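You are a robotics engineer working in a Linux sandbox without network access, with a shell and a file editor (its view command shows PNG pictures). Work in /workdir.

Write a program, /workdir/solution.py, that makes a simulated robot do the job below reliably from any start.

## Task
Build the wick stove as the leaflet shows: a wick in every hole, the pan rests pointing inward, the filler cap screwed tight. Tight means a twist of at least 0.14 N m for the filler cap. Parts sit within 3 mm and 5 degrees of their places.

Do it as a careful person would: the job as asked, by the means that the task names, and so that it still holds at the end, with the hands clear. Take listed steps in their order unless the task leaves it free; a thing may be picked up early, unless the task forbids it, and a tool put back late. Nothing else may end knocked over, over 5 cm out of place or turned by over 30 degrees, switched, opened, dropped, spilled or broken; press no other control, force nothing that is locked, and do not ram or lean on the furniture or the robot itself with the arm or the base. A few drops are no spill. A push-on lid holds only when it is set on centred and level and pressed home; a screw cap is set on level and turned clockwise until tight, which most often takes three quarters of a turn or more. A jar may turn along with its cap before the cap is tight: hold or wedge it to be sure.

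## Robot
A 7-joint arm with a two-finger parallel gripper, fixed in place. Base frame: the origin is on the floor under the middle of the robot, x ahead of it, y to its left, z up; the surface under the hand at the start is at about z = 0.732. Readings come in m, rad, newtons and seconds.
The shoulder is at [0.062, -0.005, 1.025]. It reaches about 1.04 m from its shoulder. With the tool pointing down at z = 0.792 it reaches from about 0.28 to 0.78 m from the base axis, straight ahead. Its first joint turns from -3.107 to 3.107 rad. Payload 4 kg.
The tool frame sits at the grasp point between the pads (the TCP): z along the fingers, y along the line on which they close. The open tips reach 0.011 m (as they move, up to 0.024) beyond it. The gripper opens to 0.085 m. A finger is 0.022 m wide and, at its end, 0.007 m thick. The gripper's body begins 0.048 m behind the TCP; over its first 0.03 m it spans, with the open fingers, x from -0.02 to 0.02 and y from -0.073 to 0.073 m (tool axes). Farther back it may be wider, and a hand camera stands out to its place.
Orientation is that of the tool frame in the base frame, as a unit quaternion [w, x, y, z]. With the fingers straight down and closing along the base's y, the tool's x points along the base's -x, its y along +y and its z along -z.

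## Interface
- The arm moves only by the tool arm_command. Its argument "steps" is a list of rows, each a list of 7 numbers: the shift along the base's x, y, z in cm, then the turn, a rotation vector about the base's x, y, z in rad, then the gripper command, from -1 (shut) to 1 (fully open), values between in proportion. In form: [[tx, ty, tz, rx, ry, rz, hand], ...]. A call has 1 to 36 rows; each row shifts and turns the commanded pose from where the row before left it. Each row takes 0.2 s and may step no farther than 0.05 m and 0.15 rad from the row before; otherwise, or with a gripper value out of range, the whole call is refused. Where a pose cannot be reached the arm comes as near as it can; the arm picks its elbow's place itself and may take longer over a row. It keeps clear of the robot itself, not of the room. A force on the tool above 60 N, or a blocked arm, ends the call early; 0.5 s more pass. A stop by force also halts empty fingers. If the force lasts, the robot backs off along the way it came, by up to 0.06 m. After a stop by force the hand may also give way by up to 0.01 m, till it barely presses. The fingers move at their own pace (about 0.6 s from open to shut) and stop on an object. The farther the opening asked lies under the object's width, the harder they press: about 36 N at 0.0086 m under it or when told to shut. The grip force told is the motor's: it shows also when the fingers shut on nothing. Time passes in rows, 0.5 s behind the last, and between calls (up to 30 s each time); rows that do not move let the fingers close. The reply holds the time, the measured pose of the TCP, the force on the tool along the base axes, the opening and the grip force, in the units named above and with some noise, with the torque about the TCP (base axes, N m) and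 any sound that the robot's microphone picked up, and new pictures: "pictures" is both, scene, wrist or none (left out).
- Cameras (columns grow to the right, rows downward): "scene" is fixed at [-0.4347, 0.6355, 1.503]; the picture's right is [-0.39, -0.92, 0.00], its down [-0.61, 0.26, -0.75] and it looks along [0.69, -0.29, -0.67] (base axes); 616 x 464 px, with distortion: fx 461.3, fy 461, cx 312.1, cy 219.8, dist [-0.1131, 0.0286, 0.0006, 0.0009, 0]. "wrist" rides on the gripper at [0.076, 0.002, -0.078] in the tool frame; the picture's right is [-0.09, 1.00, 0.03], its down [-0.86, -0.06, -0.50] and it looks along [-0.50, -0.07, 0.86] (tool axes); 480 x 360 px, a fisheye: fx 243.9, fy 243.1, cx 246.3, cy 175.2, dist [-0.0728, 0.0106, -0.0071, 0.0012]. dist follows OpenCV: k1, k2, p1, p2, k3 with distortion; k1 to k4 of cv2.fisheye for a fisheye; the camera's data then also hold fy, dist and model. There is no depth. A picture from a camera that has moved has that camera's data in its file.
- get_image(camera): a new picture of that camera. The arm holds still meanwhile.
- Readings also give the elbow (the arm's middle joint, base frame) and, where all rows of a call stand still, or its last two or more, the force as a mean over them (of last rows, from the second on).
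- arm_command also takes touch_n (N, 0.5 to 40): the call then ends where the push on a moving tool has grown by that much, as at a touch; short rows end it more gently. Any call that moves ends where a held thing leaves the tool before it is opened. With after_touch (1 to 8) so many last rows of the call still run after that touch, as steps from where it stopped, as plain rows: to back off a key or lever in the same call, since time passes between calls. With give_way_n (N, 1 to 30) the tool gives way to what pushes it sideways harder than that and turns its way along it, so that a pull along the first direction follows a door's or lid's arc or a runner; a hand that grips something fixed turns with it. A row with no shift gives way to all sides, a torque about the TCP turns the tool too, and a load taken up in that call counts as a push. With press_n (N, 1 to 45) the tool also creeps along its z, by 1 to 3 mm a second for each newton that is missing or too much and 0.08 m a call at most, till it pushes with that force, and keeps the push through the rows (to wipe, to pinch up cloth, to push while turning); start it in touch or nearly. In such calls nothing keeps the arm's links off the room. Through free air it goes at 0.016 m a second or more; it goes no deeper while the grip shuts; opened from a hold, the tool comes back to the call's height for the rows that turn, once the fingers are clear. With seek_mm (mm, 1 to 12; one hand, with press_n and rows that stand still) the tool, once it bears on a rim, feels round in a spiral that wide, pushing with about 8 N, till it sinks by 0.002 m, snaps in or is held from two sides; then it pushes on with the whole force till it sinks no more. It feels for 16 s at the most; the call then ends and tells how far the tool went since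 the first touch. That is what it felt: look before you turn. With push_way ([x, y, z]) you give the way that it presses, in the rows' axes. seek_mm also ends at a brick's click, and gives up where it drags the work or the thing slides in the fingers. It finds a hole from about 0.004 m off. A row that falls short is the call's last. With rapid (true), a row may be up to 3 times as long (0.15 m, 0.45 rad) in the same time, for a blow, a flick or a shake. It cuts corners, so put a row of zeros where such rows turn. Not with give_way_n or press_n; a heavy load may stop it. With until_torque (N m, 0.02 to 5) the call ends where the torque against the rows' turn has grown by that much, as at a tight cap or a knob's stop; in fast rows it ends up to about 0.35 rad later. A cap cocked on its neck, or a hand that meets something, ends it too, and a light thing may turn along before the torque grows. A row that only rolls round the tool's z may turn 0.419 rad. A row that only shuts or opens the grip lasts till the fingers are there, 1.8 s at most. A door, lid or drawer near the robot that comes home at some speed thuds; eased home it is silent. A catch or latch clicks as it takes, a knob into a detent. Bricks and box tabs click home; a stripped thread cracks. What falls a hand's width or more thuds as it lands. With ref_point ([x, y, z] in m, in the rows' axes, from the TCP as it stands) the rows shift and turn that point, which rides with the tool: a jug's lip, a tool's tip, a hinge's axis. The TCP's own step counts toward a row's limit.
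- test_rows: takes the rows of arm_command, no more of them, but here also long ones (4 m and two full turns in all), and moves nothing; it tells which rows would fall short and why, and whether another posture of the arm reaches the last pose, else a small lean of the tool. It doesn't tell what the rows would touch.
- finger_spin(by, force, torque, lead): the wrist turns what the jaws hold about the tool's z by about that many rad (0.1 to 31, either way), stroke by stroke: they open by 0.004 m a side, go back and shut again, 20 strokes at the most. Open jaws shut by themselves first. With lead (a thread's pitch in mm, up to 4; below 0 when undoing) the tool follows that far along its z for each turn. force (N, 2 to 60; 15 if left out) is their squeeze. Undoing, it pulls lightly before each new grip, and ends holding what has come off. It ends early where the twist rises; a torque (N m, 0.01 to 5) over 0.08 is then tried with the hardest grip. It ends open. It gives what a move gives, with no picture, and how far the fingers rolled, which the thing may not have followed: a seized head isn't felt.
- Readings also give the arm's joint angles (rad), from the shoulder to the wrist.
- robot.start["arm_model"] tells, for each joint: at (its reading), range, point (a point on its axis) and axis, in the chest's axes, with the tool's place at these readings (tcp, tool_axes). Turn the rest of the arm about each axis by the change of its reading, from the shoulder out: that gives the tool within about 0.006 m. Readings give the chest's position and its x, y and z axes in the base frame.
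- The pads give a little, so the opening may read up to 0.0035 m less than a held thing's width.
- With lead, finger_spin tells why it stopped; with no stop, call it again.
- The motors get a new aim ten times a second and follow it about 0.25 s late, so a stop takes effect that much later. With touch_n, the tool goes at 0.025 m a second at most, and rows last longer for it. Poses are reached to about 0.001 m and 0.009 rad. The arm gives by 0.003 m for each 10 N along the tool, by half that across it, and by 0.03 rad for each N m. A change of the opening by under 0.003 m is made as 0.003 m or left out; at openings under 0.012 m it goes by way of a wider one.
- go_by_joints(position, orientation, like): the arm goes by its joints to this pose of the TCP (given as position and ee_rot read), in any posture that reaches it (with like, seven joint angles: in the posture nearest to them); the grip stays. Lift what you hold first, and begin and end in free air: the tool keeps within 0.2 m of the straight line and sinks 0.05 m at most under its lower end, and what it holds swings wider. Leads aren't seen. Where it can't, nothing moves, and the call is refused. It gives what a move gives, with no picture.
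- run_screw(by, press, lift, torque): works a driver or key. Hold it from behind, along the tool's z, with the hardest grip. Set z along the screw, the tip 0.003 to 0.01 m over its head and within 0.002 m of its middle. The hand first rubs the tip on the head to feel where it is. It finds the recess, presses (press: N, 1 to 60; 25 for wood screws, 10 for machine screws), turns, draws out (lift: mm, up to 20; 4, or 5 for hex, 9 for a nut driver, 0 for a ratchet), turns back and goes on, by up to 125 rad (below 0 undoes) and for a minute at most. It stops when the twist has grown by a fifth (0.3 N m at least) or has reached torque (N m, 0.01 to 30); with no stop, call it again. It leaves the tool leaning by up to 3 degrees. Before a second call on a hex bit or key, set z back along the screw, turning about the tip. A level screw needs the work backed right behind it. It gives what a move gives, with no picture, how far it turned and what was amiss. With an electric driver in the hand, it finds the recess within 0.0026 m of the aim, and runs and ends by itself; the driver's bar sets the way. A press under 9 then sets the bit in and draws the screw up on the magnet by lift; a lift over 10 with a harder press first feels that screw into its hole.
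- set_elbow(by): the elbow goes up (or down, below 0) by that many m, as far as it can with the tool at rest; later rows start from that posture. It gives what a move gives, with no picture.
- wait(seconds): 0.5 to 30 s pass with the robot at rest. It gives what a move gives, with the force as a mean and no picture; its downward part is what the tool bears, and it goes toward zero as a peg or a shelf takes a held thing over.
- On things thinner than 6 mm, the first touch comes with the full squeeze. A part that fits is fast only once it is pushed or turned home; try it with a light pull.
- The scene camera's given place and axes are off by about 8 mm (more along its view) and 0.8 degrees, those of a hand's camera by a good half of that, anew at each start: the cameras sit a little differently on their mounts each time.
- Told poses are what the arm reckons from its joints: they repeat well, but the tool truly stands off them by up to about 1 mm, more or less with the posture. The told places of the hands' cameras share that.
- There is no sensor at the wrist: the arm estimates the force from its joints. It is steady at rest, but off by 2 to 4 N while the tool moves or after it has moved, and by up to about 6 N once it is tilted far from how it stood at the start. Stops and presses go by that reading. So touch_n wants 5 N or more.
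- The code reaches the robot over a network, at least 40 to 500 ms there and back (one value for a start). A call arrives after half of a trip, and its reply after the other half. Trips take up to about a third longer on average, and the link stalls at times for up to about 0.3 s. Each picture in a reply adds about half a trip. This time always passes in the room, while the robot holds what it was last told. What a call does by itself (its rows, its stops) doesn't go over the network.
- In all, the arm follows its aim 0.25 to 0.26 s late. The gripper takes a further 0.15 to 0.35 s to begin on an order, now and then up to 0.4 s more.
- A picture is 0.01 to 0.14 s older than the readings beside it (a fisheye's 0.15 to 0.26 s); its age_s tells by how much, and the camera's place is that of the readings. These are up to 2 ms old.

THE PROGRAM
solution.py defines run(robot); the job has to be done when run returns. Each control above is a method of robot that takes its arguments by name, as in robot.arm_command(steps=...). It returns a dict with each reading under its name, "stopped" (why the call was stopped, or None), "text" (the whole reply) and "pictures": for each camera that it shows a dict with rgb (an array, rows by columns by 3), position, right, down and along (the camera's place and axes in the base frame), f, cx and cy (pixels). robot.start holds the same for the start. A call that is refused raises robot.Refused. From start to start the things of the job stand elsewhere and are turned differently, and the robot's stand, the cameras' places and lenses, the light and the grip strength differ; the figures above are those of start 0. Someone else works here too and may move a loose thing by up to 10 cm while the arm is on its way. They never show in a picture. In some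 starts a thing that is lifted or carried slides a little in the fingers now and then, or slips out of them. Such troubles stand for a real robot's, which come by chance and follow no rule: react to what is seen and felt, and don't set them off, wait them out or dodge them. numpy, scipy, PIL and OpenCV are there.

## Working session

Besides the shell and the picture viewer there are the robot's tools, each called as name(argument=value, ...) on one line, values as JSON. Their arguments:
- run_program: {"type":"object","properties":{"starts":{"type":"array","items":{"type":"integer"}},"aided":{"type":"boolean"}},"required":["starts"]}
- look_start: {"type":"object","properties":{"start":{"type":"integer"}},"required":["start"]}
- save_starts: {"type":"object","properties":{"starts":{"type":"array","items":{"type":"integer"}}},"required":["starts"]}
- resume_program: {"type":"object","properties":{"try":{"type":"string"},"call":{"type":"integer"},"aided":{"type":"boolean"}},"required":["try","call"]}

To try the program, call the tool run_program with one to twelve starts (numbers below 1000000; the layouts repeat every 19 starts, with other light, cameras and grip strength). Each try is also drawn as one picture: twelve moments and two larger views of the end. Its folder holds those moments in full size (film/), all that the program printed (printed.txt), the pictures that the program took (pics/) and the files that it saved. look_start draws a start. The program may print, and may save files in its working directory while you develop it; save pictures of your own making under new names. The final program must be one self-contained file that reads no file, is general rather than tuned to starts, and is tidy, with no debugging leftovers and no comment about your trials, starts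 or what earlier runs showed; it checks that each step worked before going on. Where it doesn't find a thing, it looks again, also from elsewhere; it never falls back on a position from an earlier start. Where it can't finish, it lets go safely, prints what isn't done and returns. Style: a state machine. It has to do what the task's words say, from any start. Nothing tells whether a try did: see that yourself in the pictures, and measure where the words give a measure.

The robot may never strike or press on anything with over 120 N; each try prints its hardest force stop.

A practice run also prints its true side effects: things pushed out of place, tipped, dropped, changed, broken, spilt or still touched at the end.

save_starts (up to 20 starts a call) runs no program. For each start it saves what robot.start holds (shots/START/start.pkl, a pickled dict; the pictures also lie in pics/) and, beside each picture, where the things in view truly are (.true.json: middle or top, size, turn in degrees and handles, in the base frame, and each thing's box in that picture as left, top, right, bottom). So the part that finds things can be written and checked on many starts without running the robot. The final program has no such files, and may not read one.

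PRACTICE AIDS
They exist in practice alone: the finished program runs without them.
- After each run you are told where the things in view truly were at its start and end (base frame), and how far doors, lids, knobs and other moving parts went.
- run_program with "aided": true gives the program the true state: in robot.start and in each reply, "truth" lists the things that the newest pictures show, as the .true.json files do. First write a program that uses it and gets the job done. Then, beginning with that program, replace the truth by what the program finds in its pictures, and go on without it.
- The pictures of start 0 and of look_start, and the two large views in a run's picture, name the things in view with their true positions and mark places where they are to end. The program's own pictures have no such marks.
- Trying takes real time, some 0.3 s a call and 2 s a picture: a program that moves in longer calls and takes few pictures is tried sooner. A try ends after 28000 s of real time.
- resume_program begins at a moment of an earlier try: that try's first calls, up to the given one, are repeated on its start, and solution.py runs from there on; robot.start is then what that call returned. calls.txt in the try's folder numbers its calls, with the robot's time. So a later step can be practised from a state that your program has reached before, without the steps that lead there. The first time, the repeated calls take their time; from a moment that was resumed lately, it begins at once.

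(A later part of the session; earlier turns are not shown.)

```bash
cd /workdir && cat src/e_arm.py src/f_plan.py
```

```text
# ---------------------------------------------------------------- the arm

class Arm:
    """Moves the tool between poses and keeps the newest readings."""

    def __init__(self, robot):
        self.robot = robot
        self.shoulder = np.array(robot.start["chest position"]) + robot.start["arm_model"]["point"][1]
        self.mount, self.white = np.zeros(6), np.ones(3)
        self.pivot = np.zeros(3)     # in the tool frame: what stays on its way when the tool has to lean
        self.opening = FULL_GAP
        self.take(robot.start)

    def take(self, reply):
        self.reply, self.pose, self.gap = reply, tool_pose(reply), reply["finger_gap"]
        return reply

    def azimuth(self, point):
        return bearing(np.asarray(point) - self.shoulder)

    def stretch(self, pose):
        return np.linalg.norm(pose.p - WRIST * pose.R[:, 2] - self.shoulder)

    def twist(self, pose):
        """The last joint's angle, near enough: 0 with the camera on the far side, +-pi at its ends."""
        return wrap(yaw_of(pose.R) - self.azimuth(pose.p - WRIST * pose.R[:, 2]) - np.pi)

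    def allowed(self, point, yaw):
        """The yaw nearest to this one that keeps the last joint off its ends, with the tool above point."""
        far = self.azimuth(point) + np.pi
        return far + np.clip(wrap(yaw - far), -150 * DEG, 150 * DEG)

    def within_reach(self, pose, pivot=None):
        """The pose, leaned outward about a pivot as far as it takes to reach it."""
        pivot = pose.apply(self.pivot) if pivot is None else pivot
        axis = heading(self.azimuth(pivot) - np.pi / 2)
        for lean in np.arange(0, 60, 0.5) * DEG:
            R = turn(axis * lean)
            leaned = Pose(pivot + R @ (pose.p - pivot), R @ pose.R)
            if self.stretch(leaned) <= REACH:
                return leaned
        raise Trouble("a pose is out of reach")

    def send(self, rows, **options):
        hand = float(np.clip(2 * self.opening / FULL_GAP - 1, -1, 1))
        steps = [[float(v) for v in row] + [hand] for row in rows]
        options.setdefault("pictures", "none")
        return self.take(self.robot.arm_command(steps=steps, **options))

    def rest(self, rows, **options):
        return self.send(np.zeros((rows, 6)), **options)

    def grip(self, opening):
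        self.opening = opening
        return self.rest(4)

    def raise_elbow(self):
        """Brings back an elbow that has wandered off to the side."""
        if abs(self.reply["joint angles"][2]) > 0.7:
            self.take(self.robot.set_elbow(by=0.2))

    def rows_through(self, poses):
        return [np.r_[(b.p - a.p) * 100, turn_vector(b.R @ a.R.T)] for a, b in zip([self.pose] + poses, poses)]

    def line(self, goal, step=0.02, **options):
        """One call along the straight line to goal. Tells why it stopped early, if it did."""
        shift, spin = goal.p - self.pose.p, turn_vector(goal.R @ self.pose.R.T)
        count = int(np.clip(np.ceil(max(np.linalg.norm(shift) / step, np.linalg.norm(spin) / 0.1)), 1, 36))
        return self.send([np.r_[shift * 100, spin] / count] * count, **options)["stopped"]

    def settle(self, goal, within=0.0005):
        """Small moves until the tool stands at goal."""
        for _ in range(3):
            if (np.linalg.norm((goal.p - self.pose.p) * [1, 1, 0.5]) < within
                    and np.linalg.norm(turn_vector(goal.R @ self.pose.R.T)) < 0.006):
                break
            if self.line(goal):
                raise Trouble("the arm was stopped: " + self.reply["stopped"])

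    def sweep(self, start, twist, goal):
        """Poses on the way round the shoulder, with the wrist turning the way that its range allows."""
        def describe(pose, twist):
            azimuth, yaw = self.azimuth(pose.p), yaw_of(pose.R)
            relative = twist + wrap(yaw - azimuth - np.pi - twist)
            lean = turn_vector(turn(-UP * azimuth) @ pose.R @ pointing_down(yaw).T @ turn(UP * azimuth))
            return np.r_[azimuth, level_distance(pose.p, self.shoulder), pose.p[2], relative, lean]
        a, b = describe(start, twist), describe(goal, self.twist(goal))
        span = max(np.linalg.norm((b - a)[:3] * [max(a[1], b[1]), 1, 1]) / 0.01,
                   (abs((b - a)[0] + (b - a)[3]) + np.linalg.norm((b - a)[4:])) / 0.03)
        poses = []
        for t in np.linspace(0, 1, int(span) + 2)[1:]:
            azimuth, radius, z, relative, *lean = a + (b - a) * t
            R = turn(UP * azimuth) @ turn(lean) @ pointing_down(relative + np.pi)
            poses.append(self.within_reach(Pose(at_height(self.shoulder + radius * heading(azimuth), z), R)))
        return poses

    def route(self, goal, height):
        """Closely spaced poses: up to height, round to above goal, and down to it."""
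        twist = self.twist(self.pose)
        twist += 2 * np.pi * round((self.reply["joint angles"][6] - twist) / (2 * np.pi))
        top = max(height, min(self.pose.p[2], goal.p[2]))
        first, second = self.pose.raised_to(max(top, self.pose.p[2])), goal.raised_to(max(top, goal.p[2]))
        up = [self.within_reach(self.pose.raised_to(z)) for z in np.arange(self.pose.p[2], first.p[2], 0.01)[1:]]
        down = [self.within_reach(goal.raised_to(z)) for z in np.arange(goal.p[2], second.p[2], 0.01)[::-1]]
        return up, self.sweep(first, twist, second), down

    def follow(self, route):
        poses, last = [], self.pose
        for leg in route:
            for pose, following in zip(leg, leg[1:] + [None]):
                if (following is None or np.linalg.norm(following.p - last.p) > 0.042
                        or np.linalg.norm(turn_vector(following.R @ last.R.T)) > 0.135):
                    poses.append(pose)
                    last = pose
        while poses:
            if not self.pose.near(poses[0], 0.049, 0.147):
                self.line(poses[0])
            stopped = self.send(self.rows_through(poses[:36]))["stopped"]
            if stopped:
                raise Trouble("the arm was stopped: " + stopped)
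            poses = poses[36:]
        if not self.pose.near(last, 0.006, 0.04):
            self.line(last)
            if not self.pose.near(last, 0.01, 0.06):
                raise Trouble("the arm fell short")

    def view(self, target, aim, yaw, pitch=0.0, roll=0.0):
        """The tool's pose that has target at aim, a point in the tool frame."""
        R = pointing_down(yaw, pitch, roll)
        return self.within_reach(Pose(target - R @ aim, R), target)

    def shoot(self):
        """A picture by the hand's camera, once the hand is at rest."""
        reply = self.rest(1, pictures="wrist")
        return Shot(reply["pictures"]["wrist"], self.pose, self.gap, self.white).correct(self.mount)


# ---------------------------------------------------------------- the steps, and how to hold their parts

@dataclass(eq=False)
class Step:
    """A part and its seat in the tank's frame. A step that is not final only sets the part down for a new grip."""
    name: str
    kind: Kind
    seat: Pose
    entry: float         # how far above its seat the part meets the tank
    hover: float         # how far above its seat it is lined up
    final: bool = True

    @property
    def on_tank(self):
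        return np.hypot(*self.seat.p[:2]) < BODY[0]


def leaflet():
    return [Step("filler cap", CAP, upright(FITTING_RING * heading(0.0) + UP * 0.0614), 0.0046, 0.020),
            *(Step(f"wick {i + 1}", WICK, upright(place), 0.028, 0.040) for i, place in enumerate(circle(HOLE_RING, 0.042))),
            Step("wide sleeve", WIDE, upright(UP * 0.060), 0.010, 0.052),
            Step("narrow sleeve", NARROW, upright(UP * 0.070), 0.010, 0.087),
            Step("flame spreader", SPREADER, upright(UP * 0.152), 0.008, 0.022),
            Step("wind shield", SHIELD, upright(UP * 0.052), 0.010, 0.075),
            *(Step(f"pan rest {i + 1}", REST, upright(FITTING_RING * heading(angle) + UP * 0.051, angle + np.pi), 0.027, 0.040)
              for i, angle in enumerate(SOCKET_ANGLES))]


@cache
def hand_points(gap):
    """Points all over the hand, in the tool frame."""
    points = []
    for limits in hand_boxes(gap).reshape(-1, 3, 2):
        spacing = 0.007 if limits[2, 1] > -0.02 else 0.013
        grid = np.stack(np.meshgrid(*(np.linspace(a, b, int((b - a) / spacing) + 2) for a, b in limits)), -1)
        points.append(grid[((grid == limits[:, 0]) | (grid == limits[:, 1])).any(-1)])
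    return np.vstack(points)


def clearances(points, things):
    """How near each thing comes to the points; what is far away counts as 0.05."""
    gaps = np.full(len(things), 0.05)
    for i, thing in enumerate(things):
        near = points[((points - thing.middle) ** 2).sum(1) < (thing.kind.size + 0.03) ** 2]
        if len(near):
            gaps[i] = min(thing.distance(near).min(), 0.05)
    return gaps


@dataclass(eq=False)
class Grip:
    """The fingers on a part, in the part's frame."""
    pose: Pose           # of the tool
    away: np.ndarray     # the shift that takes the open fingers clear of the part
    cost: float
    width: float         # the opening with the part between the pads
    opening: float       # on the way in
    release: float       # on the way out


def holds(kind, gaps, low, inset, places=((0, 0),), yaws=(0,), cost=0.0):
    """Grips from a part's top, at many slants.

    low is the height of the fingertips' lowest corner. The middle of the contact lies inset from their end, over a place.
    """
    for pitch, yaw, place in product(np.arange(-48, 49, 4) * DEG, yaws, places):
        R = pointing_down(yaw * DEG, pitch)
        contact = np.array([*place, low + 0.011 * abs(np.sin(pitch)) + inset * np.cos(pitch)])
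        pose = Pose(contact - (tip_reach(gaps[0]) - inset) * R[:, 2], R)
        yield Grip(pose, UP * (kind.height - low + 0.006), cost + 2.5 * abs(pitch) + 0.8 * pitch ** 2, *gaps)


def pinches(kind, width, across, heights, depths, cost=0.0):
    """Grips from all sides that close along across, on the part's axis; the fingertips reach a depth beyond it."""
    first = np.array([np.roll(across, -1), across, np.cross(np.roll(across, -1), across)]).T
    angles = [0] if across[2] else np.arange(0, 360, 15) * DEG
    for angle, height, depth, corner in product(angles, heights, depths, (0, -1, 1)):
        inset = depth / np.hypot(1, corner)
        R = first @ turn([0, angle, 0])
        pose = Pose(UP * height - R @ [corner * (0.011 - inset), 0, tip_reach(width) - inset], R)
        if kind.distance(pose.apply(hand_points(width + 0.008))).min() > 0.001:
            total = cost + 0.002 / depth + 0.3 * abs(corner) + 30 * abs(height - heights[0])
            yield Grip(pose, -R[:, 2] * (0.025 + depth + width / 2), total, width, width + 0.009, width + 0.007)


@cache
def grips(kind, fallen=False):
    """All the ways to take a part, the plainest first."""
    plain = {CAP: [holds(kind, (0.030, 0.048, 0.040), 0.004, 0.006)],
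             WICK: [holds(kind, (0.012, 0.028, 0.018), 0.0405, 0.006)],
             WIDE: [holds(kind, (0.0035, 0.018, 0.014), 0.063, 0.010, ((0, -0.0468), (0, 0.0468)))],
             NARROW: [holds(kind, (0.056, 0.072, 0.064), 0.071, 0.009)],
             SPREADER: [holds(kind, (0.014, 0.032, 0.026), 0.013, 0.006)],
             SHIELD: [holds(kind, (0.003, 0.018, 0.012), 0.077, 0.009, ((0, -0.066), (0, 0.066)))],
             REST: [holds(kind, (0.005, 0.022, 0.018), 0.107, 0.018, ((0.006, 0),), (0, 180)),
                    holds(kind, (0.058, 0.074, 0.068), 0.119, 0.014, ((0.0215, 0),), (90, -90), cost=2.0)]}
    others = {CAP: [pinches(kind, 0.030, (0, 1, 0), (0.010,), (0.008,))],
              WICK: [pinches(kind, 0.012, (0, 1, 0), (0.040, 0.046, 0.033), (0.009, 0.0043)),
                     pinches(kind, 0.008, (0, 1, 0), (0.014,), (0.004,), cost=3.0),
                     *(pinches(kind, 0.058, (0, 0, way), (0.029,), (0.004,), cost=3.0) for way in (1, -1))],
              NARROW: [pinches(kind, 0.055, (0, 1, 0), (0.045, 0.075, 0.02), (0.014,))],
              REST: [*(pinches(kind, 0.015, (way, 0, 0), (0.088, 0.105, 0.06), (0.008, 0.0017)) for way in (1, -1)),
                     *(pinches(kind, 0.005, (0, way, 0), (0.095, 0.125, 0.06), (0.014, 0.006)) for way in (1, -1))]}
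    return sorted(chain(*plain[kind], *others.get(kind, []) * fallen), key=lambda grip: grip.cost)


@cache
def turns(kind):
    """The turns that leave a part as it is: about its axis and, for a tube, end for end."""
    spins = [upright(np.zeros(3), yaw) for yaw in ([0] if kind is REST else np.arange(0, 360, 15) * DEG)]
    return spins + [Pose(UP * kind.height, turn([0, np.pi, 0])) @ spin for spin in spins if kind in TUBES]


# ---------------------------------------------------------------- the bench

class Bench:
    """What is known of the things on the bench."""

    def __init__(self, tank):
        self.tank = Thing(TANK, tank)
        self.loose = []      # parts that wait, and what stands about
        self.fitted = []     # the steps that are done
        self.racks = {}      # for a kind of part, the block that it waits in
        self.homes = []      # the parts as they stood when they were taken
        self.misses = []     # the tool's poses at which the part in hand was not got

    @property
    def level(self):
        return self.tank.pose.p[2]

    def seated(self, step):
        return Thing(step.kind, self.tank.pose @ step.seat)

    def things(self, without=None):
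        loose = [thing for thing in self.loose if thing is not without]
        return [self.tank, *map(self.seated, self.fitted), *self.racks.values(), *loose]

    def waiting(self, kind):
        return [thing for thing in self.loose if thing.kind is kind]

    @contextmanager
    def assuming(self, thing):
        """Counts thing among those on the bench for a while, so that the hand keeps clear of it."""
        self.loose.append(thing)
        try:
            yield
        finally:
            self.loose.remove(thing)

    def room(self, points):
        """How far each point is from the bench and from the things near it."""
        room = points[..., 2] - self.level
        for thing in self.things():
            near = ((points - thing.middle) ** 2).sum(-1) < (thing.kind.size + 0.03) ** 2
            if near.any():
                room[near] = np.minimum(room[near], thing.distance(points[near]))
        return room

    def is_stray(self, thing):
        """Whether thing does anything but stand on the bench or in its rack."""
        return thing.pose.tilt > 6 * DEG or abs(thing.pose.p[2] - self.level - thing.kind.foot) > 0.003

    def is_known(self, thing):
        return any(other.kind is thing.kind and np.linalg.norm(thing.middle - other.middle) < 0.4 * thing.kind.size
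                   for other in self.things())

    def is_free(self, thing, without=None):
        """Whether thing can stand where it seems to, with the things that are known."""
        for other in self.things(without):
            same = other.kind is thing.kind
            apart = min(2 * thing.kind.radius, 0.03) if same else 0.7 * max(thing.kind.radius, other.kind.radius)
            if other not in self.racks.values() and level_distance(thing.middle, other.middle) < apart:
                return False
        return self.room(thing.middle[None])[0] > -0.002 and level_distance(thing.middle, self.tank.pose.p) > BODY[0]

    def place_rack(self, kind, complete):
        """Puts the block under the parts of this kind, which stand in rows along it, unless it is known better."""
        feet = np.array([thing.pose.p for thing in self.waiting(kind)])
        if len(feet) and (complete or kind not in self.racks or self.racks[kind].distance(feet).max() > 0):
            along = np.linalg.svd(feet - feet.mean(0))[2][0]
            self.racks[kind] = Thing(RACKS[kind], upright(at_height(feet.mean(0), self.level), bearing(along)))

    def laid_flat(self, thing):
        """The thing set exactly flat on the bench, if it nearly is so."""
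        R = thing.pose.R
        side = np.abs(R[2]).argmax()
        slant = np.cross(R[:, side] * np.sign(R[2, side]), UP)
        R = turn(slant) @ R
        pose = Pose(thing.middle - R[:, 2] * thing.kind.height / 2, R)
        gap = pose.apply(thing.kind.points)[:, 2].min() - self.level
        flat = np.linalg.norm(slant) * thing.kind.size < 0.003 and abs(gap) < 0.0025
        return Thing(thing.kind, pose.shifted(-UP * gap)) if flat else thing


class Area:
    """The smallest convex piece of the bench that holds the given points."""

    def __init__(self, points):
        self.sides = ConvexHull(np.vstack(points)[:, :2]).equations

    def depth(self, points):
        return -(points[..., :2] @ self.sides[:, :2].T + self.sides[:, 2]).max(-1)


class Planner:
    """Weighs the ways to take one part and to set it down, with the bench as it is now."""

    def __init__(self, arm, bench, part):
        self.arm, self.bench, self.part = arm, bench, part
        self.things = bench.things(without=part)
        own = [thing.middle + circle(thing.kind.radius, 0)
               for thing in bench.things() + bench.homes + [part] if thing.kind is not BOTTLE]
        self.area, self.lane = Area(own), Area(own + [arm.shoulder + circle(0.2, 0)])
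        self.seated, self.best_stance = cache(bench.seated), cache(self.best_stance)

    def stance_cost(self, tool, gap, rise):
        """How awkward it is to stand at tool and to rise from there; infinite where the hand cannot."""
        arm, lean = self.arm, np.pi - tool.tilt
        if lean > 56 * DEG:
            return np.inf
        near, far = sorted([arm.stretch(tool), arm.stretch(tool.shifted(UP * rise))])
        points = tool.apply(hand_points(gap))
        if far > REACH or near < FOLD + 0.06 * lean or points[:, 2].min() < self.bench.level + 0.0005:
            return np.inf
        twist, gaps = abs(arm.twist(tool)), clearances(points, self.things)
        if twist > 162 * DEG or gaps.min() < 0.001:
            return np.inf
        tight = np.clip(1 - gaps / 0.025, 0, None) ** 2
        outside = max(-self.lane.depth(tool.apply([0, 0, -0.22])), 0)
        misses = sum(tool.near(miss, 0.015, 25 * DEG) for miss in self.bench.misses)
        return (2 * tight.max() + 0.3 * tight.sum() + 60 * max(far - REACH + 0.015, 0)
                + 0.1 * twist + 0.6 * lean ** 2 + 60 * outside + 2 * misses)

    def best_stance(self, thing, grip, gap, rise):
        """The cost of the best way to stand at thing with the tool's pose grip, and the turn of thing that it takes."""
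        costs = [self.stance_cost(thing.pose @ spin @ grip, gap, rise) for spin in turns(thing.kind)]
        return min(costs), turns(thing.kind)[np.argmin(costs)]

    def plan(self, part, step):
        """The grip that suits both the part's place and its seat: its cost, the grip, and the turn for taking it."""
        best = (np.inf, None, None)
        for grip in grips(part.kind, not (part.pose.stands and step.seat.stands)):
            cost = grip.cost
            if cost < best[0]:
                picking, spin = self.best_stance(part, grip.pose, grip.opening, LIFT)
                cost += picking
            if cost < best[0]:
                cost += self.best_stance(self.seated(step), grip.pose, grip.width + 0.005, step.hover + 0.012)[0]
            if cost < best[0]:
                best = (cost, grip, spin)
        return best

    def detour(self, place, step):
        """The cost of fitting the part by way of place; high where that only leads on to another place."""
        first = self.plan(self.part, place)[0]
        return first + min(self.plan(self.seated(place), step)[0], 30 + 10 * place.seat.tilt) if first < np.inf else first

    def free_spots(self):
        """Places among the work's own things with room to lay the part down, at an easy reach."""
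        grid, size = level_grid(self.bench.tank.pose.p, 0.5, 0.02), self.part.kind.size
        room = np.min([level_distance(grid, thing.middle) - thing.kind.radius for thing in self.things], 0)
        room = np.minimum(room, self.area.depth(grid) + 0.02) - size
        score = np.minimum(room, 0.05) - 0.2 * np.abs(level_distance(grid, self.arm.shoulder) - 0.54)
        return [grid[index] for index in peaks(score, 3, 5) if room[index] > 0]

    def places_aside(self, steps):
        """Steps that set the part down for a new grip: on an open seat, where such a part stood, or on its side."""
        step, kind, bench = steps[0], self.part.kind, self.bench
        poses = [home.pose @ upright(np.zeros(3), yaw) for home in bench.homes for yaw in (0, np.pi)[:1 + (kind is REST)]
                 if home.kind is kind and bench.is_free(home, self.part)]
        for spot in [] if self.part.pose.stands else self.free_spots():
            yaws = self.arm.azimuth(spot) + np.array([0, 45, -45, 90, -90]) * DEG
            poses += [pose.shifted(spot) for pose in lying_poses(kind, yaws)]
        places = [replace(other, name=step.name, final=False) for other in steps[1:] if other.kind is kind]
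        for pose in poses:
            entry = kind.sunk * pose.stands
            places.append(replace(step, seat=bench.tank.pose.inverse() @ pose, entry=entry, hover=entry + 0.013, final=False))
        return places
```

```bash
cd /workdir && sed -n 1,290p src/g_job.py
```

```text
# ---------------------------------------------------------------- the job

class State(Enum):
    CALIBRATE = auto()
    SURVEY = auto()
    SEARCH = auto()
    EXAMINE = auto()
    CHOOSE = auto()
    LOCATE = auto()
    PICK = auto()
    CARRY = auto()
    SEAT = auto()
    RELEASE = auto()
    INSPECT = auto()
    TIGHTEN = auto()
    RECOVER = auto()
    FINISH = auto()
    DONE = auto()


class Job:
    """The state machine: each state is a method that returns the next state."""

    PATIENCE = 16            # setbacks with one part before the job is given up

    def __init__(self, robot):
        self.robot, self.arm = robot, Arm(robot)
        self.bench = None
        self.steps = leaflet()
        self.overview = []   # the pictures of the last survey
        self.suspects = []   # where a part that is missing may be
        self.part = None     # the thing to be fitted next
        self.grip = None     # how it is taken
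        self.spin = None     # its turn where it is taken, later its turn on the seat
        self.held = None     # its pose in the tool frame, while it is held
        self.looks = 0       # how often its seat is still to be looked at, should it go missing
        self.setbacks = 0    # since the last part was fitted
        self.tight = False

    def run(self):
        state = State.CALIBRATE
        while state is not State.DONE:
            try:
                state = getattr(self, state.name.lower())()
            except (Trouble, self.robot.Refused) as trouble:
                print(f"{self.step.name if self.steps else 'stove'}, {state.name.lower()}: {trouble}")
                self.setbacks += 1
                if state is State.FINISH:
                    state = State.DONE
                else:
                    state = State.RECOVER if self.setbacks < self.PATIENCE + 3 else State.FINISH
        left = [step.name for step in self.steps if step.final]
        print("Not done: " + ", ".join(left) if left else "The stove is built.")

    @property
    def step(self):
        return self.steps[0]

    @property
    def seat_pose(self):
        return self.bench.tank.pose @ self.step.seat

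    # ------------------------------------------------------------ moving and looking

    def go(self, goal):
        """Takes the tool to goal, as low as the things on the way allow."""
        arm = self.arm
        points = hand_points(round(arm.gap, 3))[::2]
        arm.pivot = np.zeros(3)
        if self.held:
            points = np.vstack([points, self.held.apply(self.step.kind.points)])
            arm.pivot = self.held.p
        things = self.bench.things() if self.bench else []
        far = level_distance(goal.p, arm.pose.p) > 0.12 or goal.R[:, 2] @ arm.pose.R[:, 2] < 0.85
        if far and not self.held:
            arm.raise_elbow()
        floor = (self.bench.level if self.bench else BENCH_GUESS) + (0.12 if far else 0.02)
        for height in min(goal.p[2], arm.pose.p[2]) + np.arange(0, 0.4, 0.02):
            route = arm.route(goal, height)
            swept = (pose.apply(points) for pose in route[1][::-2])
            if all(p[:, 2].min() > floor and clearances(p, things).min(initial=1) > 0.02 for p in swept):
                break
        arm.follow(route)

    def look(self, target, distance, yaw, pitch=0.0):
        """A picture of target from so far beyond the TCP, or farther where the hand has no room there."""
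        arm, points = self.arm, hand_points(round(self.arm.opening, 3))
        for more in np.arange(0, 0.2, 0.02):
            pose = arm.view(target, np.array([0.015, 0, distance + more]), arm.allowed(target, yaw), pitch)
            if clearances(pose.apply(points), self.bench.things()).min() > 0.015 and arm.stretch(pose) > FOLD:
                break
        self.go(pose)
        return arm.shoot()

    def overlook(self, azimuth, radius, level):
        """A picture of the bench from high above a place, given by its direction and distance from the shoulder."""
        place = at_height(self.arm.shoulder + radius * heading(azimuth), level + 0.30)
        self.go(self.arm.within_reach(Pose(place, pointing_down(azimuth + np.pi / 2, -8 * DEG)), place))
        return self.arm.shoot()

    def measure_tank(self, shots, others=()):
        """Brings the tank's pose up to date. Tells whether the pictures show it near where it was."""
        tank = self.bench.tank
        match = Match(TANK, tank.pose, shots, self.bench.things()[1:] + list(others))
        if match.weight < 20:
            return False
        pose, score = match.best(freedom(0.0015, yaw=0.01), caution=1 / match.weight)
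        note("tank", pose, score, match.weight)
        if score > 0.4:
            tank.pose = pose
        return score > 0.4

    def find_tank(self):
        """Makes sure of the tank from above, and finds it anew if it has been moved."""
        tank, was = self.bench.tank, self.bench.tank.pose
        for side in (90, -90, 180):
            shot = self.look(was.p + UP * 0.05, 0.26 + 0.1 * bool(self.held), self.arm.azimuth(was.p) + side * DEG)
            if self.measure_tank([shot]):
                if level_distance(tank.pose.p, was.p) < 0.003:
                    tank.pose = was
                return
            for _, rim in find(TANK_RIM, [shot], was.p, 0.1, 1)[:1]:
                tank.pose = face_neck([shot], rim.pose, 1 * DEG)
                if self.measure_tank([shot]):
                    return
            tank.pose = was
        raise Trouble("the tank is not to be seen")

    # ------------------------------------------------------------ getting to know the bench

    def glimpse_tank(self):
        """Roughly where the tank's top is: by the fixed camera, or else by the hand's."""
        around = at_height(self.arm.shoulder, BENCH_GUESS + BODY[1])
        spot = spot_tank(Shot(self.robot.get_image(camera="scene")["pictures"]["scene"]), around, 0.9)
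        if spot is not None and self.setbacks % 3 < 2:
            return spot
        for azimuth in self.arm.azimuth(self.robot.start["position"]) + np.array([0, 25, 50, -25]) * DEG:
            spot = spot_tank(self.overlook(azimuth, 0.55, BENCH_GUESS + 0.02), around + 0.55 * heading(azimuth), 0.25)
            if spot is not None:
                return spot
        raise Trouble("the tank is not to be seen")

    def calibrate(self):
        """Finds the tank, and by its holes the bench's height and the error of the camera's mount."""
        arm, spot = self.arm, self.glimpse_tank()
        azimuth, tank, mount, shots, sightings, miss = arm.azimuth(spot), None, np.zeros(6), [], [], 1.0
        way = -DEG if self.setbacks % 2 == 0 else DEG
        for side, aim, pitch, roll in [(30, (0.03, 0, 0.22), 0, 0), (60, (0.01, 0, 0.13), 0, 0),
                                       (110, (0.04, 0, 0.14), -25, 0), (150, (0.03, 0.06, 0.13), 0, 0),
                                       (195, (0.03, 0, 0.15), 20, 0), (240, (0.03, -0.06, 0.13), 0, 0),
                                       (280, (0.03, 0, 0.15), 0, -22), (320, (0.06, 0, 0.13), 0, 0)]:
            self.go(arm.view(spot + UP * 0.02, np.array(aim), azimuth + side * way, pitch * DEG, roll * DEG))
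            shot = arm.shoot().correct(mount)
            shots.append(shot)
            if tank is None:
                spot = spot_tank(shot, spot, 0.13)
                tank = spot is not None and match_holes(shot, upright(spot - UP * BODY[1]), 0.02)
            here = tank and match_holes(shot, tank, 0.015)
            if not here:
                raise Trouble("the tank's holes are not to be seen")
            seen = hole_sightings(shot, here)
            if seen:
                sightings.append((shot, seen))
            if len(sightings) > 1:
                mount, tank, miss = fit_mount(sightings, tank, mount)
        if len(sightings) < 5 or miss > 0.4:
            raise Trouble("the views of the tank do not agree")
        tank = face_neck([shot.correct(mount) for shot in shots], tank, 45 * DEG)
        grey = np.median(np.vstack([shot.colours(tank.apply(circle(0.055, SEAT[1], 36)))[0] for shot in shots]), 0)
        arm.mount, arm.white, self.bench = mount, grey / grey.mean(), Bench(tank)
        note("cal", tank, miss)
        self.setbacks = 0
        return State.SURVEY

    def survey(self):
        """Goes over the whole bench, from new places after a setback, and lists what stands on it."""
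        bench = self.bench
        wanted = Counter(step.kind for step in self.steps)
        self.arm.grip(FULL_GAP)
        if self.overview:
            self.find_tank()
            wanted = Counter(thing.kind for thing in bench.loose if not bench.is_stray(thing))
        wanted[BOTTLE] = 4
        middle = self.arm.azimuth(bench.tank.pose.p) + (0, 7, -7)[self.setbacks % 3] * DEG
        radii = (0.40, 0.60) if self.setbacks % 4 < 2 else (0.33, 0.66)
        shots = [self.overlook(middle + side * DEG, radii[0], bench.level) for side in (40, 20, 0, -20, -40)]
        shots += [self.overlook(middle + side * DEG, radii[1], bench.level) for side in range(-45, 46, 15)]
        self.overview, bench.loose = shots, []
        for kind, least in LEAST_RATING.items():
            found = find(kind, shots, bench.tank.pose.p, 0.6, wanted[kind] + 3, bench.things()) if wanted[kind] else []
            for rating, thing in found:
                if len(bench.waiting(kind)) < wanted[kind] and rating > least and bench.is_free(thing):
                    note("survey " + kind.name, thing.pose, rating, kind=kind)
                    bench.loose.append(thing)
            if kind in RACKS:
                bench.place_rack(kind, complete=len(bench.waiting(kind)) == sum(step.kind is kind for step in leaflet()))
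        return State.SEARCH

    def search(self):
        """Where a part is missing, lists the places at which the survey's pictures may show it."""
        bench, kind = self.bench, self.step.kind
        guesses = [bench.seated(step).pose for step in self.steps if step.kind is kind]
        if len(bench.waiting(kind)) >= len(guesses):
            return State.CHOOSE
        guesses += [thing.pose for _, thing in find(kind, self.overview, bench.tank.pose.p, 0.6, len(guesses))[:15]]
        found = fit_fallen(kind, guesses + fallen_guesses(kind, self.overview, bench), self.overview, bench)
        found = [(rating, thing) for rating, thing in found if rating > 0.5 * LEAST_RATING[kind] and not bench.is_known(thing)]
        note("search", found[0][1].pose if found else bench.tank.pose, *(rating for rating, _ in found[:5]), kind=kind)
        self.suspects = [thing for _, thing in found[:3 + self.setbacks // 2]]
        return State.EXAMINE

    def examine(self):
        """Looks from four sides at the next place where the part may be."""
        arm, bench, kind = self.arm, self.bench, self.step.kind
        if not self.suspects:
            return State.CHOOSE
        suspect, arm.opening = self.suspects.pop(0), FULL_GAP
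        with bench.assuming(suspect):
            shots = [self.look(suspect.middle, 0.10 + 0.7 * kind.size, arm.azimuth(suspect.middle) + side * DEG, -8 * DEG)
                     for side in (45, 135, 225, 315)]
        reverse = Pose(UP * (0.0785 if kind is WICK else kind.height), turn([0, np.pi, 0]))
        guesses = [suspect.pose @ flip @ Pose(UP * slide) for flip in (Pose(np.zeros(3)), reverse) for slide in (0, -0.005, 0.005)]
        rating, thing = fit_fallen(kind, guesses, shots, bench)[0]
        note("examine", thing.pose, rating, thing.middle[2] * 1000 - bench.level * 1000, kind=kind)
        if rating > LEAST_RATING[kind] and not bench.is_known(thing):
            bench.loose.append(bench.laid_flat(squared(thing)))
            self.suspects = []
        return State.EXAMINE

    # ------------------------------------------------------------ taking a part

    def planner(self, part=None):
        return Planner(self.arm, self.bench, part or self.part)

    def put_aside(self, planner, cost, limit=np.inf):
        """Puts in a step that sets the part down for a new grip, if one costs less than limit."""
        places = planner.places_aside(self.steps)
        costs = [cost(place) for place in places]
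        if min(costs, default=np.inf) < limit:
            self.steps.insert(0, places[np.argmin(costs)])
            note("stage", self.seat_pose, min(costs), *self.step.seat.p, self.step.seat.tilt / DEG)

    def choose(self):
        """Picks out the part for the next step: a stray one first, and of the pan rests the one that is hardest to fit."""
        if not self.steps or self.setbacks >= self.PATIENCE:
            return State.FINISH
        bench, kind = self.bench, self.step.kind
        parts = sorted(bench.waiting(kind), key=lambda part: level_distance(part.pose.p, self.arm.shoulder))
        if not parts:
            raise Trouble("no such part is to be seen")
        if kind is REST or any(map(bench.is_stray, parts)):
            costs = np.array([[min(planner.plan(planner.part, step)[0], 99) for step in self.steps if step.kind is kind]
                              for planner in map(self.planner, parts)])
            first, seat = max(zip(*linear_sum_assignment(costs)), key=lambda pair: (bench.is_stray(parts[pair[0]]), costs[pair]))
            self.steps.insert(0, self.steps.pop(seat))
            parts.insert(0, parts.pop(first))
        for planner in map(self.planner, parts):
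            self.part, direct = planner.part, planner.plan(planner.part, self.step)[0]
            if direct == np.inf or not self.part.pose.stands:
                self.put_aside(planner, partial(planner.detour, step=self.step), direct - 2)
            if direct < np.inf or not self.step.final:
                return State.LOCATE
        raise Trouble("the hand cannot get at the part")

    def locate(self):
        """Looks at the part from close by, last from right above the grip."""
        arm, bench, part = self.arm, self.bench, self.part
        _, self.grip, self.spin = self.planner().plan(part, self.step)
        tool, shots = part.pose @ self.spin @ self.grip.pose, []
        note("plan", tool, _, 180 - self.grip.pose.tilt / DEG, 180 - tool.tilt / DEG, self.grip.width * 1000)
        arm.opening = max(self.grip.opening, 0.05)
        free = freedom(0.002, yaw=0.0 if part.pose.stands else 0.02)
        if part.kind is REST and part.pose.stands:
            shots.append(self.look(part.pose.apply([0.01, 0, 0.10]), 0.13, yaw_of(tool.R) + 60 * DEG))
            free = freedom(0.002, 0.0005, 0.015, 0.03)
        self.go(arm.within_reach(tool.shifted(UP * 0.055), tool.p))
        shots.append(arm.shoot())
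        pose, score = Match(part.kind, part.pose, shots, bench.things(without=part)).best(free, rounds=12)
        note("locate", pose, score, tint_of(part.kind, pose, shots), kind=part.kind)
        if score * tint_of(part.kind, pose, shots) < (0.2 if bench.is_stray(part) else 0.27):
            bench.loose.remove(part)
            raise Trouble("the part is not where it was")
        part.pose = pose
        return State.PICK

    def pick(self):
        arm, bench, part, grip = self.arm, self.bench, self.part, self.grip
        stance = part.pose @ self.spin @ grip.pose
        before = stance.shifted((part.pose @ self.spin).R @ grip.away)
        bench.misses.append(stance)
```

```bash
cd /workdir && sed -n 290,540p src/g_job.py; cat src/y_debug.py
```

```text
        bench.misses.append(stance)
        arm.opening = grip.opening
        arm.line(before)
        arm.settle(before, 0.001)
        if arm.line(stance, step=0.005, touch_n=8) and not arm.pose.near(stance, 0.002, 0.03):
            arm.line(before, step=0.008)
            raise Trouble("the fingers met something on the way in")
        arm.settle(stance, 0.0007)
        arm.grip(0.0)
        self.held = grip.pose.inverse().shifted(-stance.local(arm.pose.p) * [1, 0, 1])
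        bench.loose.remove(part)
        self.check_grip()
        bench.misses.pop()
        if not bench.is_stray(part):
            bench.homes.append(Thing(part.kind, upright(part.pose.p, part.pose.yaw)))
        arm.line(stance.shifted(UP * LIFT), step=0.008)
        self.track(arm.shoot())
        return State.CARRY

    @property
    def holding(self):
        return self.held is not None and max(0.6 * self.grip.width - 0.001, 0.001) < self.arm.gap < self.grip.width + 0.005

    def check_grip(self):
        if not self.holding:
            raise Trouble("the part is not in the fingers")

    def let_slide(self, by):
        """Takes note that the part hangs so much lower in the fingers."""
        self.held = self.held.shifted(-by * self.arm.pose.R[2])

    def track(self, shot):
        """Checks the grip, and follows a round part where the picture shows that it has slid down."""
        self.check_grip()
        tool, kind = self.arm.pose, self.step.kind
        pose, fits = tool @ self.held, []
        if kind is REST:
            note("track", pose, kind=kind)
            return
        for slide in np.arange(0, 0.025, 0.002):
            match = Match(kind, pose.shifted(-UP * slide), [shot], self.bench.things(), held=True)
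            fits.append(match.best(freedom(0.0005, 0.0007, 0.006), tool.p, rounds=4, count=64, caution=0.005))
        slid, score = max(fits, key=lambda fit: fit[1])
        note("track", pose, max(fits[0][1], fits[1][1]), score, (pose.p - slid.p)[2] * 1000, self.arm.gap * 1000, kind=kind)
        if score > max(fits[0][1], fits[1][1]) + 0.06:
            self.let_slide(pose.p[2] - slid.p[2])
            note("slid", slid, kind=kind)

    # ------------------------------------------------------------ fitting a part

    def over_seat(self, height):
        """The tool's pose that holds the part so far above its seat."""
        return (self.seat_pose @ self.spin @ self.held.inverse()).shifted(UP * height)

    def above_seat(self):
        return (self.arm.pose @ self.held).p[2] - self.seat_pose.p[2]

    def delivery(self, step):
        """The cost of setting the part that is held on this step's seat, and its turn there."""
        return self.planner().best_stance(self.bench.seated(step), self.held.inverse(), self.grip.width + 0.002, step.hover)

    def approach(self):
        """Goes to above the seat, the last of the way gently."""
        cost, self.spin = self.delivery(self.step)
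        if cost == np.inf:
            raise Trouble("the hand cannot get at the seat")
        self.go(self.over_seat(self.step.hover + 0.02))
        self.arm.line(self.over_seat(self.step.hover), step=0.005, touch_n=7)

    def carry(self):
        """Brings the part over its seat, and looks at both until they are in line."""
        arm, step = self.arm, self.step
        self.approach()
        doubtful = step.on_tank
        for _ in range(5):
            shot = arm.shoot()
            self.track(shot)
            if step.on_tank and not self.measure_tank([shot], [Thing(step.kind, arm.pose @ self.held)]) and doubtful:
                self.find_tank()
                self.approach()
                doubtful = False
            elif arm.pose.near(self.over_seat(step.hover), 0.003, 0.02):
                return State.SEAT
            else:
                arm.line(self.over_seat(step.hover), step=0.005, touch_n=7)
        raise Trouble("the part does not line up with its seat")

    def peck(self, offset):
        """Lowers the part, so far beside its seat, until it touches."""
        start = self.over_seat(self.above_seat() + 0.003 * bool(self.arm.reply["stopped"])).shifted(offset)
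        self.arm.line(start)
        self.arm.settle(start)
        self.arm.line(self.over_seat(-0.006).shifted(offset), step=0.002, touch_n=6)
        note("touch", self.arm.pose, self.above_seat() * 1000)
        self.check_grip()

    def has_entered(self):
        """Whether the part has got past the rim of its seat; one that seems not to may only have slid."""
        rim = max(0.55 * self.step.entry, self.step.entry - 0.006, 0.003)
        if self.above_seat() > rim and self.step.kind is not REST:
            self.track(self.arm.shoot())
        elif self.above_seat() > self.step.entry:
            self.let_slide(self.above_seat() - self.step.entry)
        return self.above_seat() <= rim

    def feel_for_seat(self):
        """Tries the seat itself, then places round it, then spirals. Tells whether the part went in."""
        inward = self.seat_pose.R[:, 0]
        pecks = [np.zeros(3), *circle(0.0009, 0, 5), *circle(0.002, 0, 8)]
        spirals = [np.zeros(3), 0.006 * inward, -0.005 * inward]
        for offset in pecks[:1 if self.step.kind is REST and self.part.pose.stands and self.grip.width < 0.01 else None]:
            self.peck(offset)
            if self.has_entered():
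                return True
        for offset in spirals[:None if self.step.kind is REST else 1]:
            self.peck(offset)
            self.arm.rest(4, press_n=10, seek_mm=5, push_way=[0, 0, -1])
            note("seek", self.arm.pose, self.above_seat() * 1000)
            self.check_grip()
            if self.has_entered():
                return True
        return False

    def seat(self):
        """Lowers the part into its seat and presses it home."""
        self.arm.line(self.over_seat(self.step.entry + 0.004), step=0.005, touch_n=6)
        if not self.feel_for_seat():
            raise Trouble("the part does not go in")
        if self.step.final and self.step.kind is not CAP:
            self.arm.rest(5, press_n=12, push_way=[0, 0, -1])
            note("press", self.arm.pose, self.above_seat() * 1000)
        return State.RELEASE

    def release(self):
        arm, step = self.arm, self.step
        if step.kind is not CAP and step.final:
            arm.line(arm.pose.shifted(UP * 0.002))
        away = (arm.pose @ self.held).R @ self.grip.away
        arm.grip(self.grip.release)
        self.held, arm.pivot = None, np.zeros(3)
        arm.line(arm.pose.shifted(away), step=0.008)
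        if step.final:
            self.looks = 2
            return State.INSPECT
        self.suspects = [self.bench.seated(self.steps.pop(0))]
        self.setbacks += 1
        return State.EXAMINE

    def inspect(self):
        """Looks from two sides whether the part sits in its place."""
        arm, bench, step = self.arm, self.bench, self.step
        self.looks -= 1
        arm.opening = max(arm.opening, 0.06)
        part, yaw = bench.seated(step), yaw_of(arm.pose.R)
        side = (80 if arm.twist(arm.pose) < 70 * DEG else -80) * DEG
        with bench.assuming(part):
            shots = [self.look(part.pose.apply(UP * step.kind.height), 0.10, yaw + angle) for angle in (0, side)]
            if not self.measure_tank(shots):
                self.find_tank()
        match = Match(step.kind, self.seat_pose, shots, bench.things())
        part.pose, score = match.best(freedom(0.001, 0.002, 0.015, 0.03 * (step.kind is REST)), rounds=12)
        off = part.middle - bench.seated(step).middle
        note("inspect", part.pose, score, tint_of(step.kind, part.pose, shots), *(off * 1000), part.pose.tilt / DEG, kind=step.kind)
        if score * tint_of(step.kind, part.pose, shots) < (0.48 if step.kind is SPREADER else 0.25):
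            raise Trouble("the part is not to be seen in its place")
        if np.linalg.norm(off) > 0.0045 or part.pose.tilt > 4 * DEG:
            raise Trouble("the part does not sit right")
        if step.kind is CAP and not self.tight:
            return State.TIGHTEN
        bench.fitted.append(self.steps.pop(0))
        self.setbacks, self.looks, bench.misses = 0, 0, []
        return State.CHOOSE

    def sector(self, place):
        """Where the hand has most room to turn above place: the yaw to begin at, and how far it may go clockwise."""
        yaws = self.arm.azimuth(place) - np.arange(30, 335, 5) * DEG
        points, things = hand_points(0.045), self.bench.things()[1:]
        gaps = np.array([clearances(Pose(place, pointing_down(yaw)).apply(points), things).min() for yaw in yaws])
        options = [(min(gaps[i:i + n + 1].min(), 0.025) * n ** 0.5 - 0.002 * abs(wrap(yaws[i] - yaw_of(self.arm.pose.R))), i, n)
                   for n in (3, 6, 9, 12, 16, 20, 24) for i in range(len(yaws) - n)]
        _, i, n = max(options)
        return yaws[i], n * 5 * DEG

    def tighten(self):
        """Screws the cap down in strokes, within the sector where the hand has room, until the twist is there."""
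        arm, step, grip = self.arm, self.step, grips(CAP)[0].pose
        yaw, stroke = self.sector((self.seat_pose @ grip).p - UP * 0.009)
        note("stroke", arm.pose, stroke / DEG)

        def stance():
            return Pose((self.seat_pose @ grip).p, pointing_down(yaw))

        arm.opening, self.looks, turned = grips(CAP)[0].opening, self.PATIENCE, 0.0
        self.go(stance().shifted(UP * 0.025))
        if arm.line(stance(), step=0.008, touch_n=8):
            raise Trouble("the fingers met something on the way down")
        while turned < 30:
            arm.settle(stance(), 0.0007)
            reply = arm.take(self.robot.finger_spin(by=stroke, force=20, torque=CAP_TWIST, lead=1000 * LEAD))
            arm.opening, rolled = arm.gap, abs(reply["fingers rolled"])
            turned += rolled
            step.seat = step.seat.raised_to(max(step.seat.p[2] - LEAD * rolled / (2 * np.pi), CAP_DOWN))
            if reply["stopped"]:
                break
            back = (yaw - yaw_of(arm.pose.R) + 0.3) % (2 * np.pi) - 0.3
            arm.send([[0, 0, 0, 0, 0, back / 6]] * 6)
        note("tight", arm.pose, turned, step.seat.p[2] * 1000)
        if "torque asked" not in (reply["stopped"] or ""):
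            raise Trouble("the cap is not tight")
        self.tight, step.seat = True, step.seat.raised_to(CAP_DOWN)
        arm.line(arm.pose.shifted(UP * 0.02), step=0.008)
        return State.INSPECT

    # ------------------------------------------------------------ after a trouble, and at the end

    def recover(self):
        """Gets the hand clear, and takes the step up again at the state that suits."""
        arm = self.arm
        arm.rest(2)
        if self.holding:
            arm.line(arm.pose.shifted(UP * np.clip(self.step.hover - self.above_seat(), 0.01, 0.09)), step=0.008)
            if self.step.final and (self.setbacks % 3 == 0 or self.setbacks > self.PATIENCE):
                self.put_aside(self.planner(), lambda place: self.delivery(place)[0])
            return State.CARRY
        if self.held:
            arm.grip(max(self.grip.release, arm.gap + 0.008))
        self.held, arm.pivot = None, np.zeros(3)
        arm.line(arm.within_reach(arm.pose.shifted(UP * 0.04)), step=0.008)
        if self.setbacks >= self.PATIENCE:
            return State.FINISH
        if self.bench is None:
            return State.CALIBRATE
        if self.looks > 0:
            return State.INSPECT
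        self.steps = [step for step in self.steps if step.final]
        return State.SURVEY

    def finish(self):
        """Sets down what may still be held, and takes the hand away."""
        arm = self.arm
        if self.holding:
            arm.line(arm.pose.raised_to(self.bench.level), step=0.01, touch_n=6)
            arm.grip(self.grip.release)
        self.held = None
        self.go(arm.pose.raised_to(BENCH_GUESS + 0.33))
        return State.DONE


def run(robot):
    Job(robot).run()


# ---- development hooks
import pickle as _pk, sys as _sys, traceback as _tb, time as _tm
_LOG, _CALLS, _NOTES, _JOB, _TRUTH, _N = [], [], [], [None], [[]], [0]
_shoot, _run, _take, _init = Arm.shoot, run, Arm.take, Job.__init__
_NAMES = {'tank': 'stove tank', 'wick': 'stove wick', 'wide sleeve': 'wide flame sleeve', 'narrow sleeve': 'narrow flame sleeve'}
def _stack(n):
    f = _sys._getframe(2); names = []
    while f and len(names) < n and f.f_code.co_name != 'run':
        names.append(f.f_code.co_name); f = f.f_back
    return "/".join(names)
def _pp(p): return None if p is None else (p.p.copy(), p.R.copy())
def _init2(self, robot):
    _JOB[0] = self; _init(self, robot)
def _shoot2(self):
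    s = _shoot(self); j = _JOB[0]
    r = dict(self.reply); r["tag"] = _stack(4); r["mount"] = self.mount.copy(); r["white"] = self.white.copy()
    pic = dict(r["pictures"]["wrist"]); pic["rgb"] = cv2.imencode(".png", pic["rgb"])[1]; r["pictures"] = {"wrist": pic}
    r["step"] = j.steps[0].name if j.steps else ""; r["held"] = _pp(j.held); r["call"] = _N[0]
    r["things"] = [(t.kind.name, _pp(t.pose)) for t in j.bench.things()] if j.bench else []
    _TRUTH[0] = r.get("truth") or []
    _LOG.append(r)
    _CALLS.append(f"   shot {len(_LOG)-1} {r['tag']}")
    return s
def _take2(self, r):
    extra = [l for l in r['text'].split('\n') if l.split(':')[0] not in ('time_s','position','ee_rot','ft_force','mean force','torque','finger_gap','grip_force','joint angles','elbow','chest position','chest axes',"joints allow a turn about the tool's z of")]
    _CALLS.append(f"{_N[0]} t{r['time_s']} {_stack(5)} {r['position']} F{r.get('mean force', r['ft_force'])} T{r['torque']} gap {r['finger_gap']} j7 {r['joint angles'][6]} {' '.join(extra)[:260]}")
    _N[0] += 1
    return _take(self, r)
def note(tag, pose, *vals, kind=None):
    j = _JOB[0]; err = ""
    kind = kind or (TANK if tag in ("tank", "cal") else None)
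    T = _TRUTH[0]
    if isinstance(T, dict): T = T.get("things") or sum([v.get("things", []) if isinstance(v, dict) else v for v in T.values()], [])
    if kind:
        c = pose.apply([0.0215 if kind is REST else 0, 0, kind.height / 2])
        T = [t for t in T if t["name"] == _NAMES.get(kind.name, kind.name) and "centre" in t]
        if T:
            t = min(T, key=lambda t: np.linalg.norm(c - t["centre"]))
            err = " err " + " ".join(f"{x:.1f}" for x in (c - t["centre"]) * 1000) + f" tilt {pose.tilt/DEG:.1f}/{t['tilt']}"
            if kind in (TANK, REST): err += f" yaw {wrap(pose.yaw - (t['yaw'] + (-90 if kind is TANK else 180)) * DEG) / DEG:.1f}"
    line = f"{j.steps[0].name if j.steps else ''}: {tag} s{len(_LOG)-1} c{_N[0]} " + " ".join(f"{v:.2f}" for v in vals) + err
    _CALLS.append("   # " + line); _NOTES.append(line)
Arm.shoot, Arm.take, Job.__init__ = _shoot2, _take2, _init2
_print = print
def print(*a, **k):
    line = ">> " + " ".join(str(x) for x in a)
    _CALLS.append("   " + line); _NOTES.append(line + f" s{len(_LOG)-1} c{_N[0]}"); _print(*a, **k)
def run(robot):
    t0 = _tm.process_time()
    try:
        _run(robot)
    except Exception:
        print(_tb.format_exc()[-900:])
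    finally:
        _NOTES.append(f"cpu {_tm.process_time() - t0:.0f}")
        _pk.dump((None, _LOG[:110]), open("log.pkl", "wb"))
        for i in range(110, len(_LOG), 110): _pk.dump((None, _LOG[i:i + 110]), open(f"log{i // 110}.pkl", "wb"))
        open("trace.txt", "w").write("\n".join(_CALLS) + "\n")
        open("notes.txt", "w").write("\n".join(_NOTES) + "\n")
```

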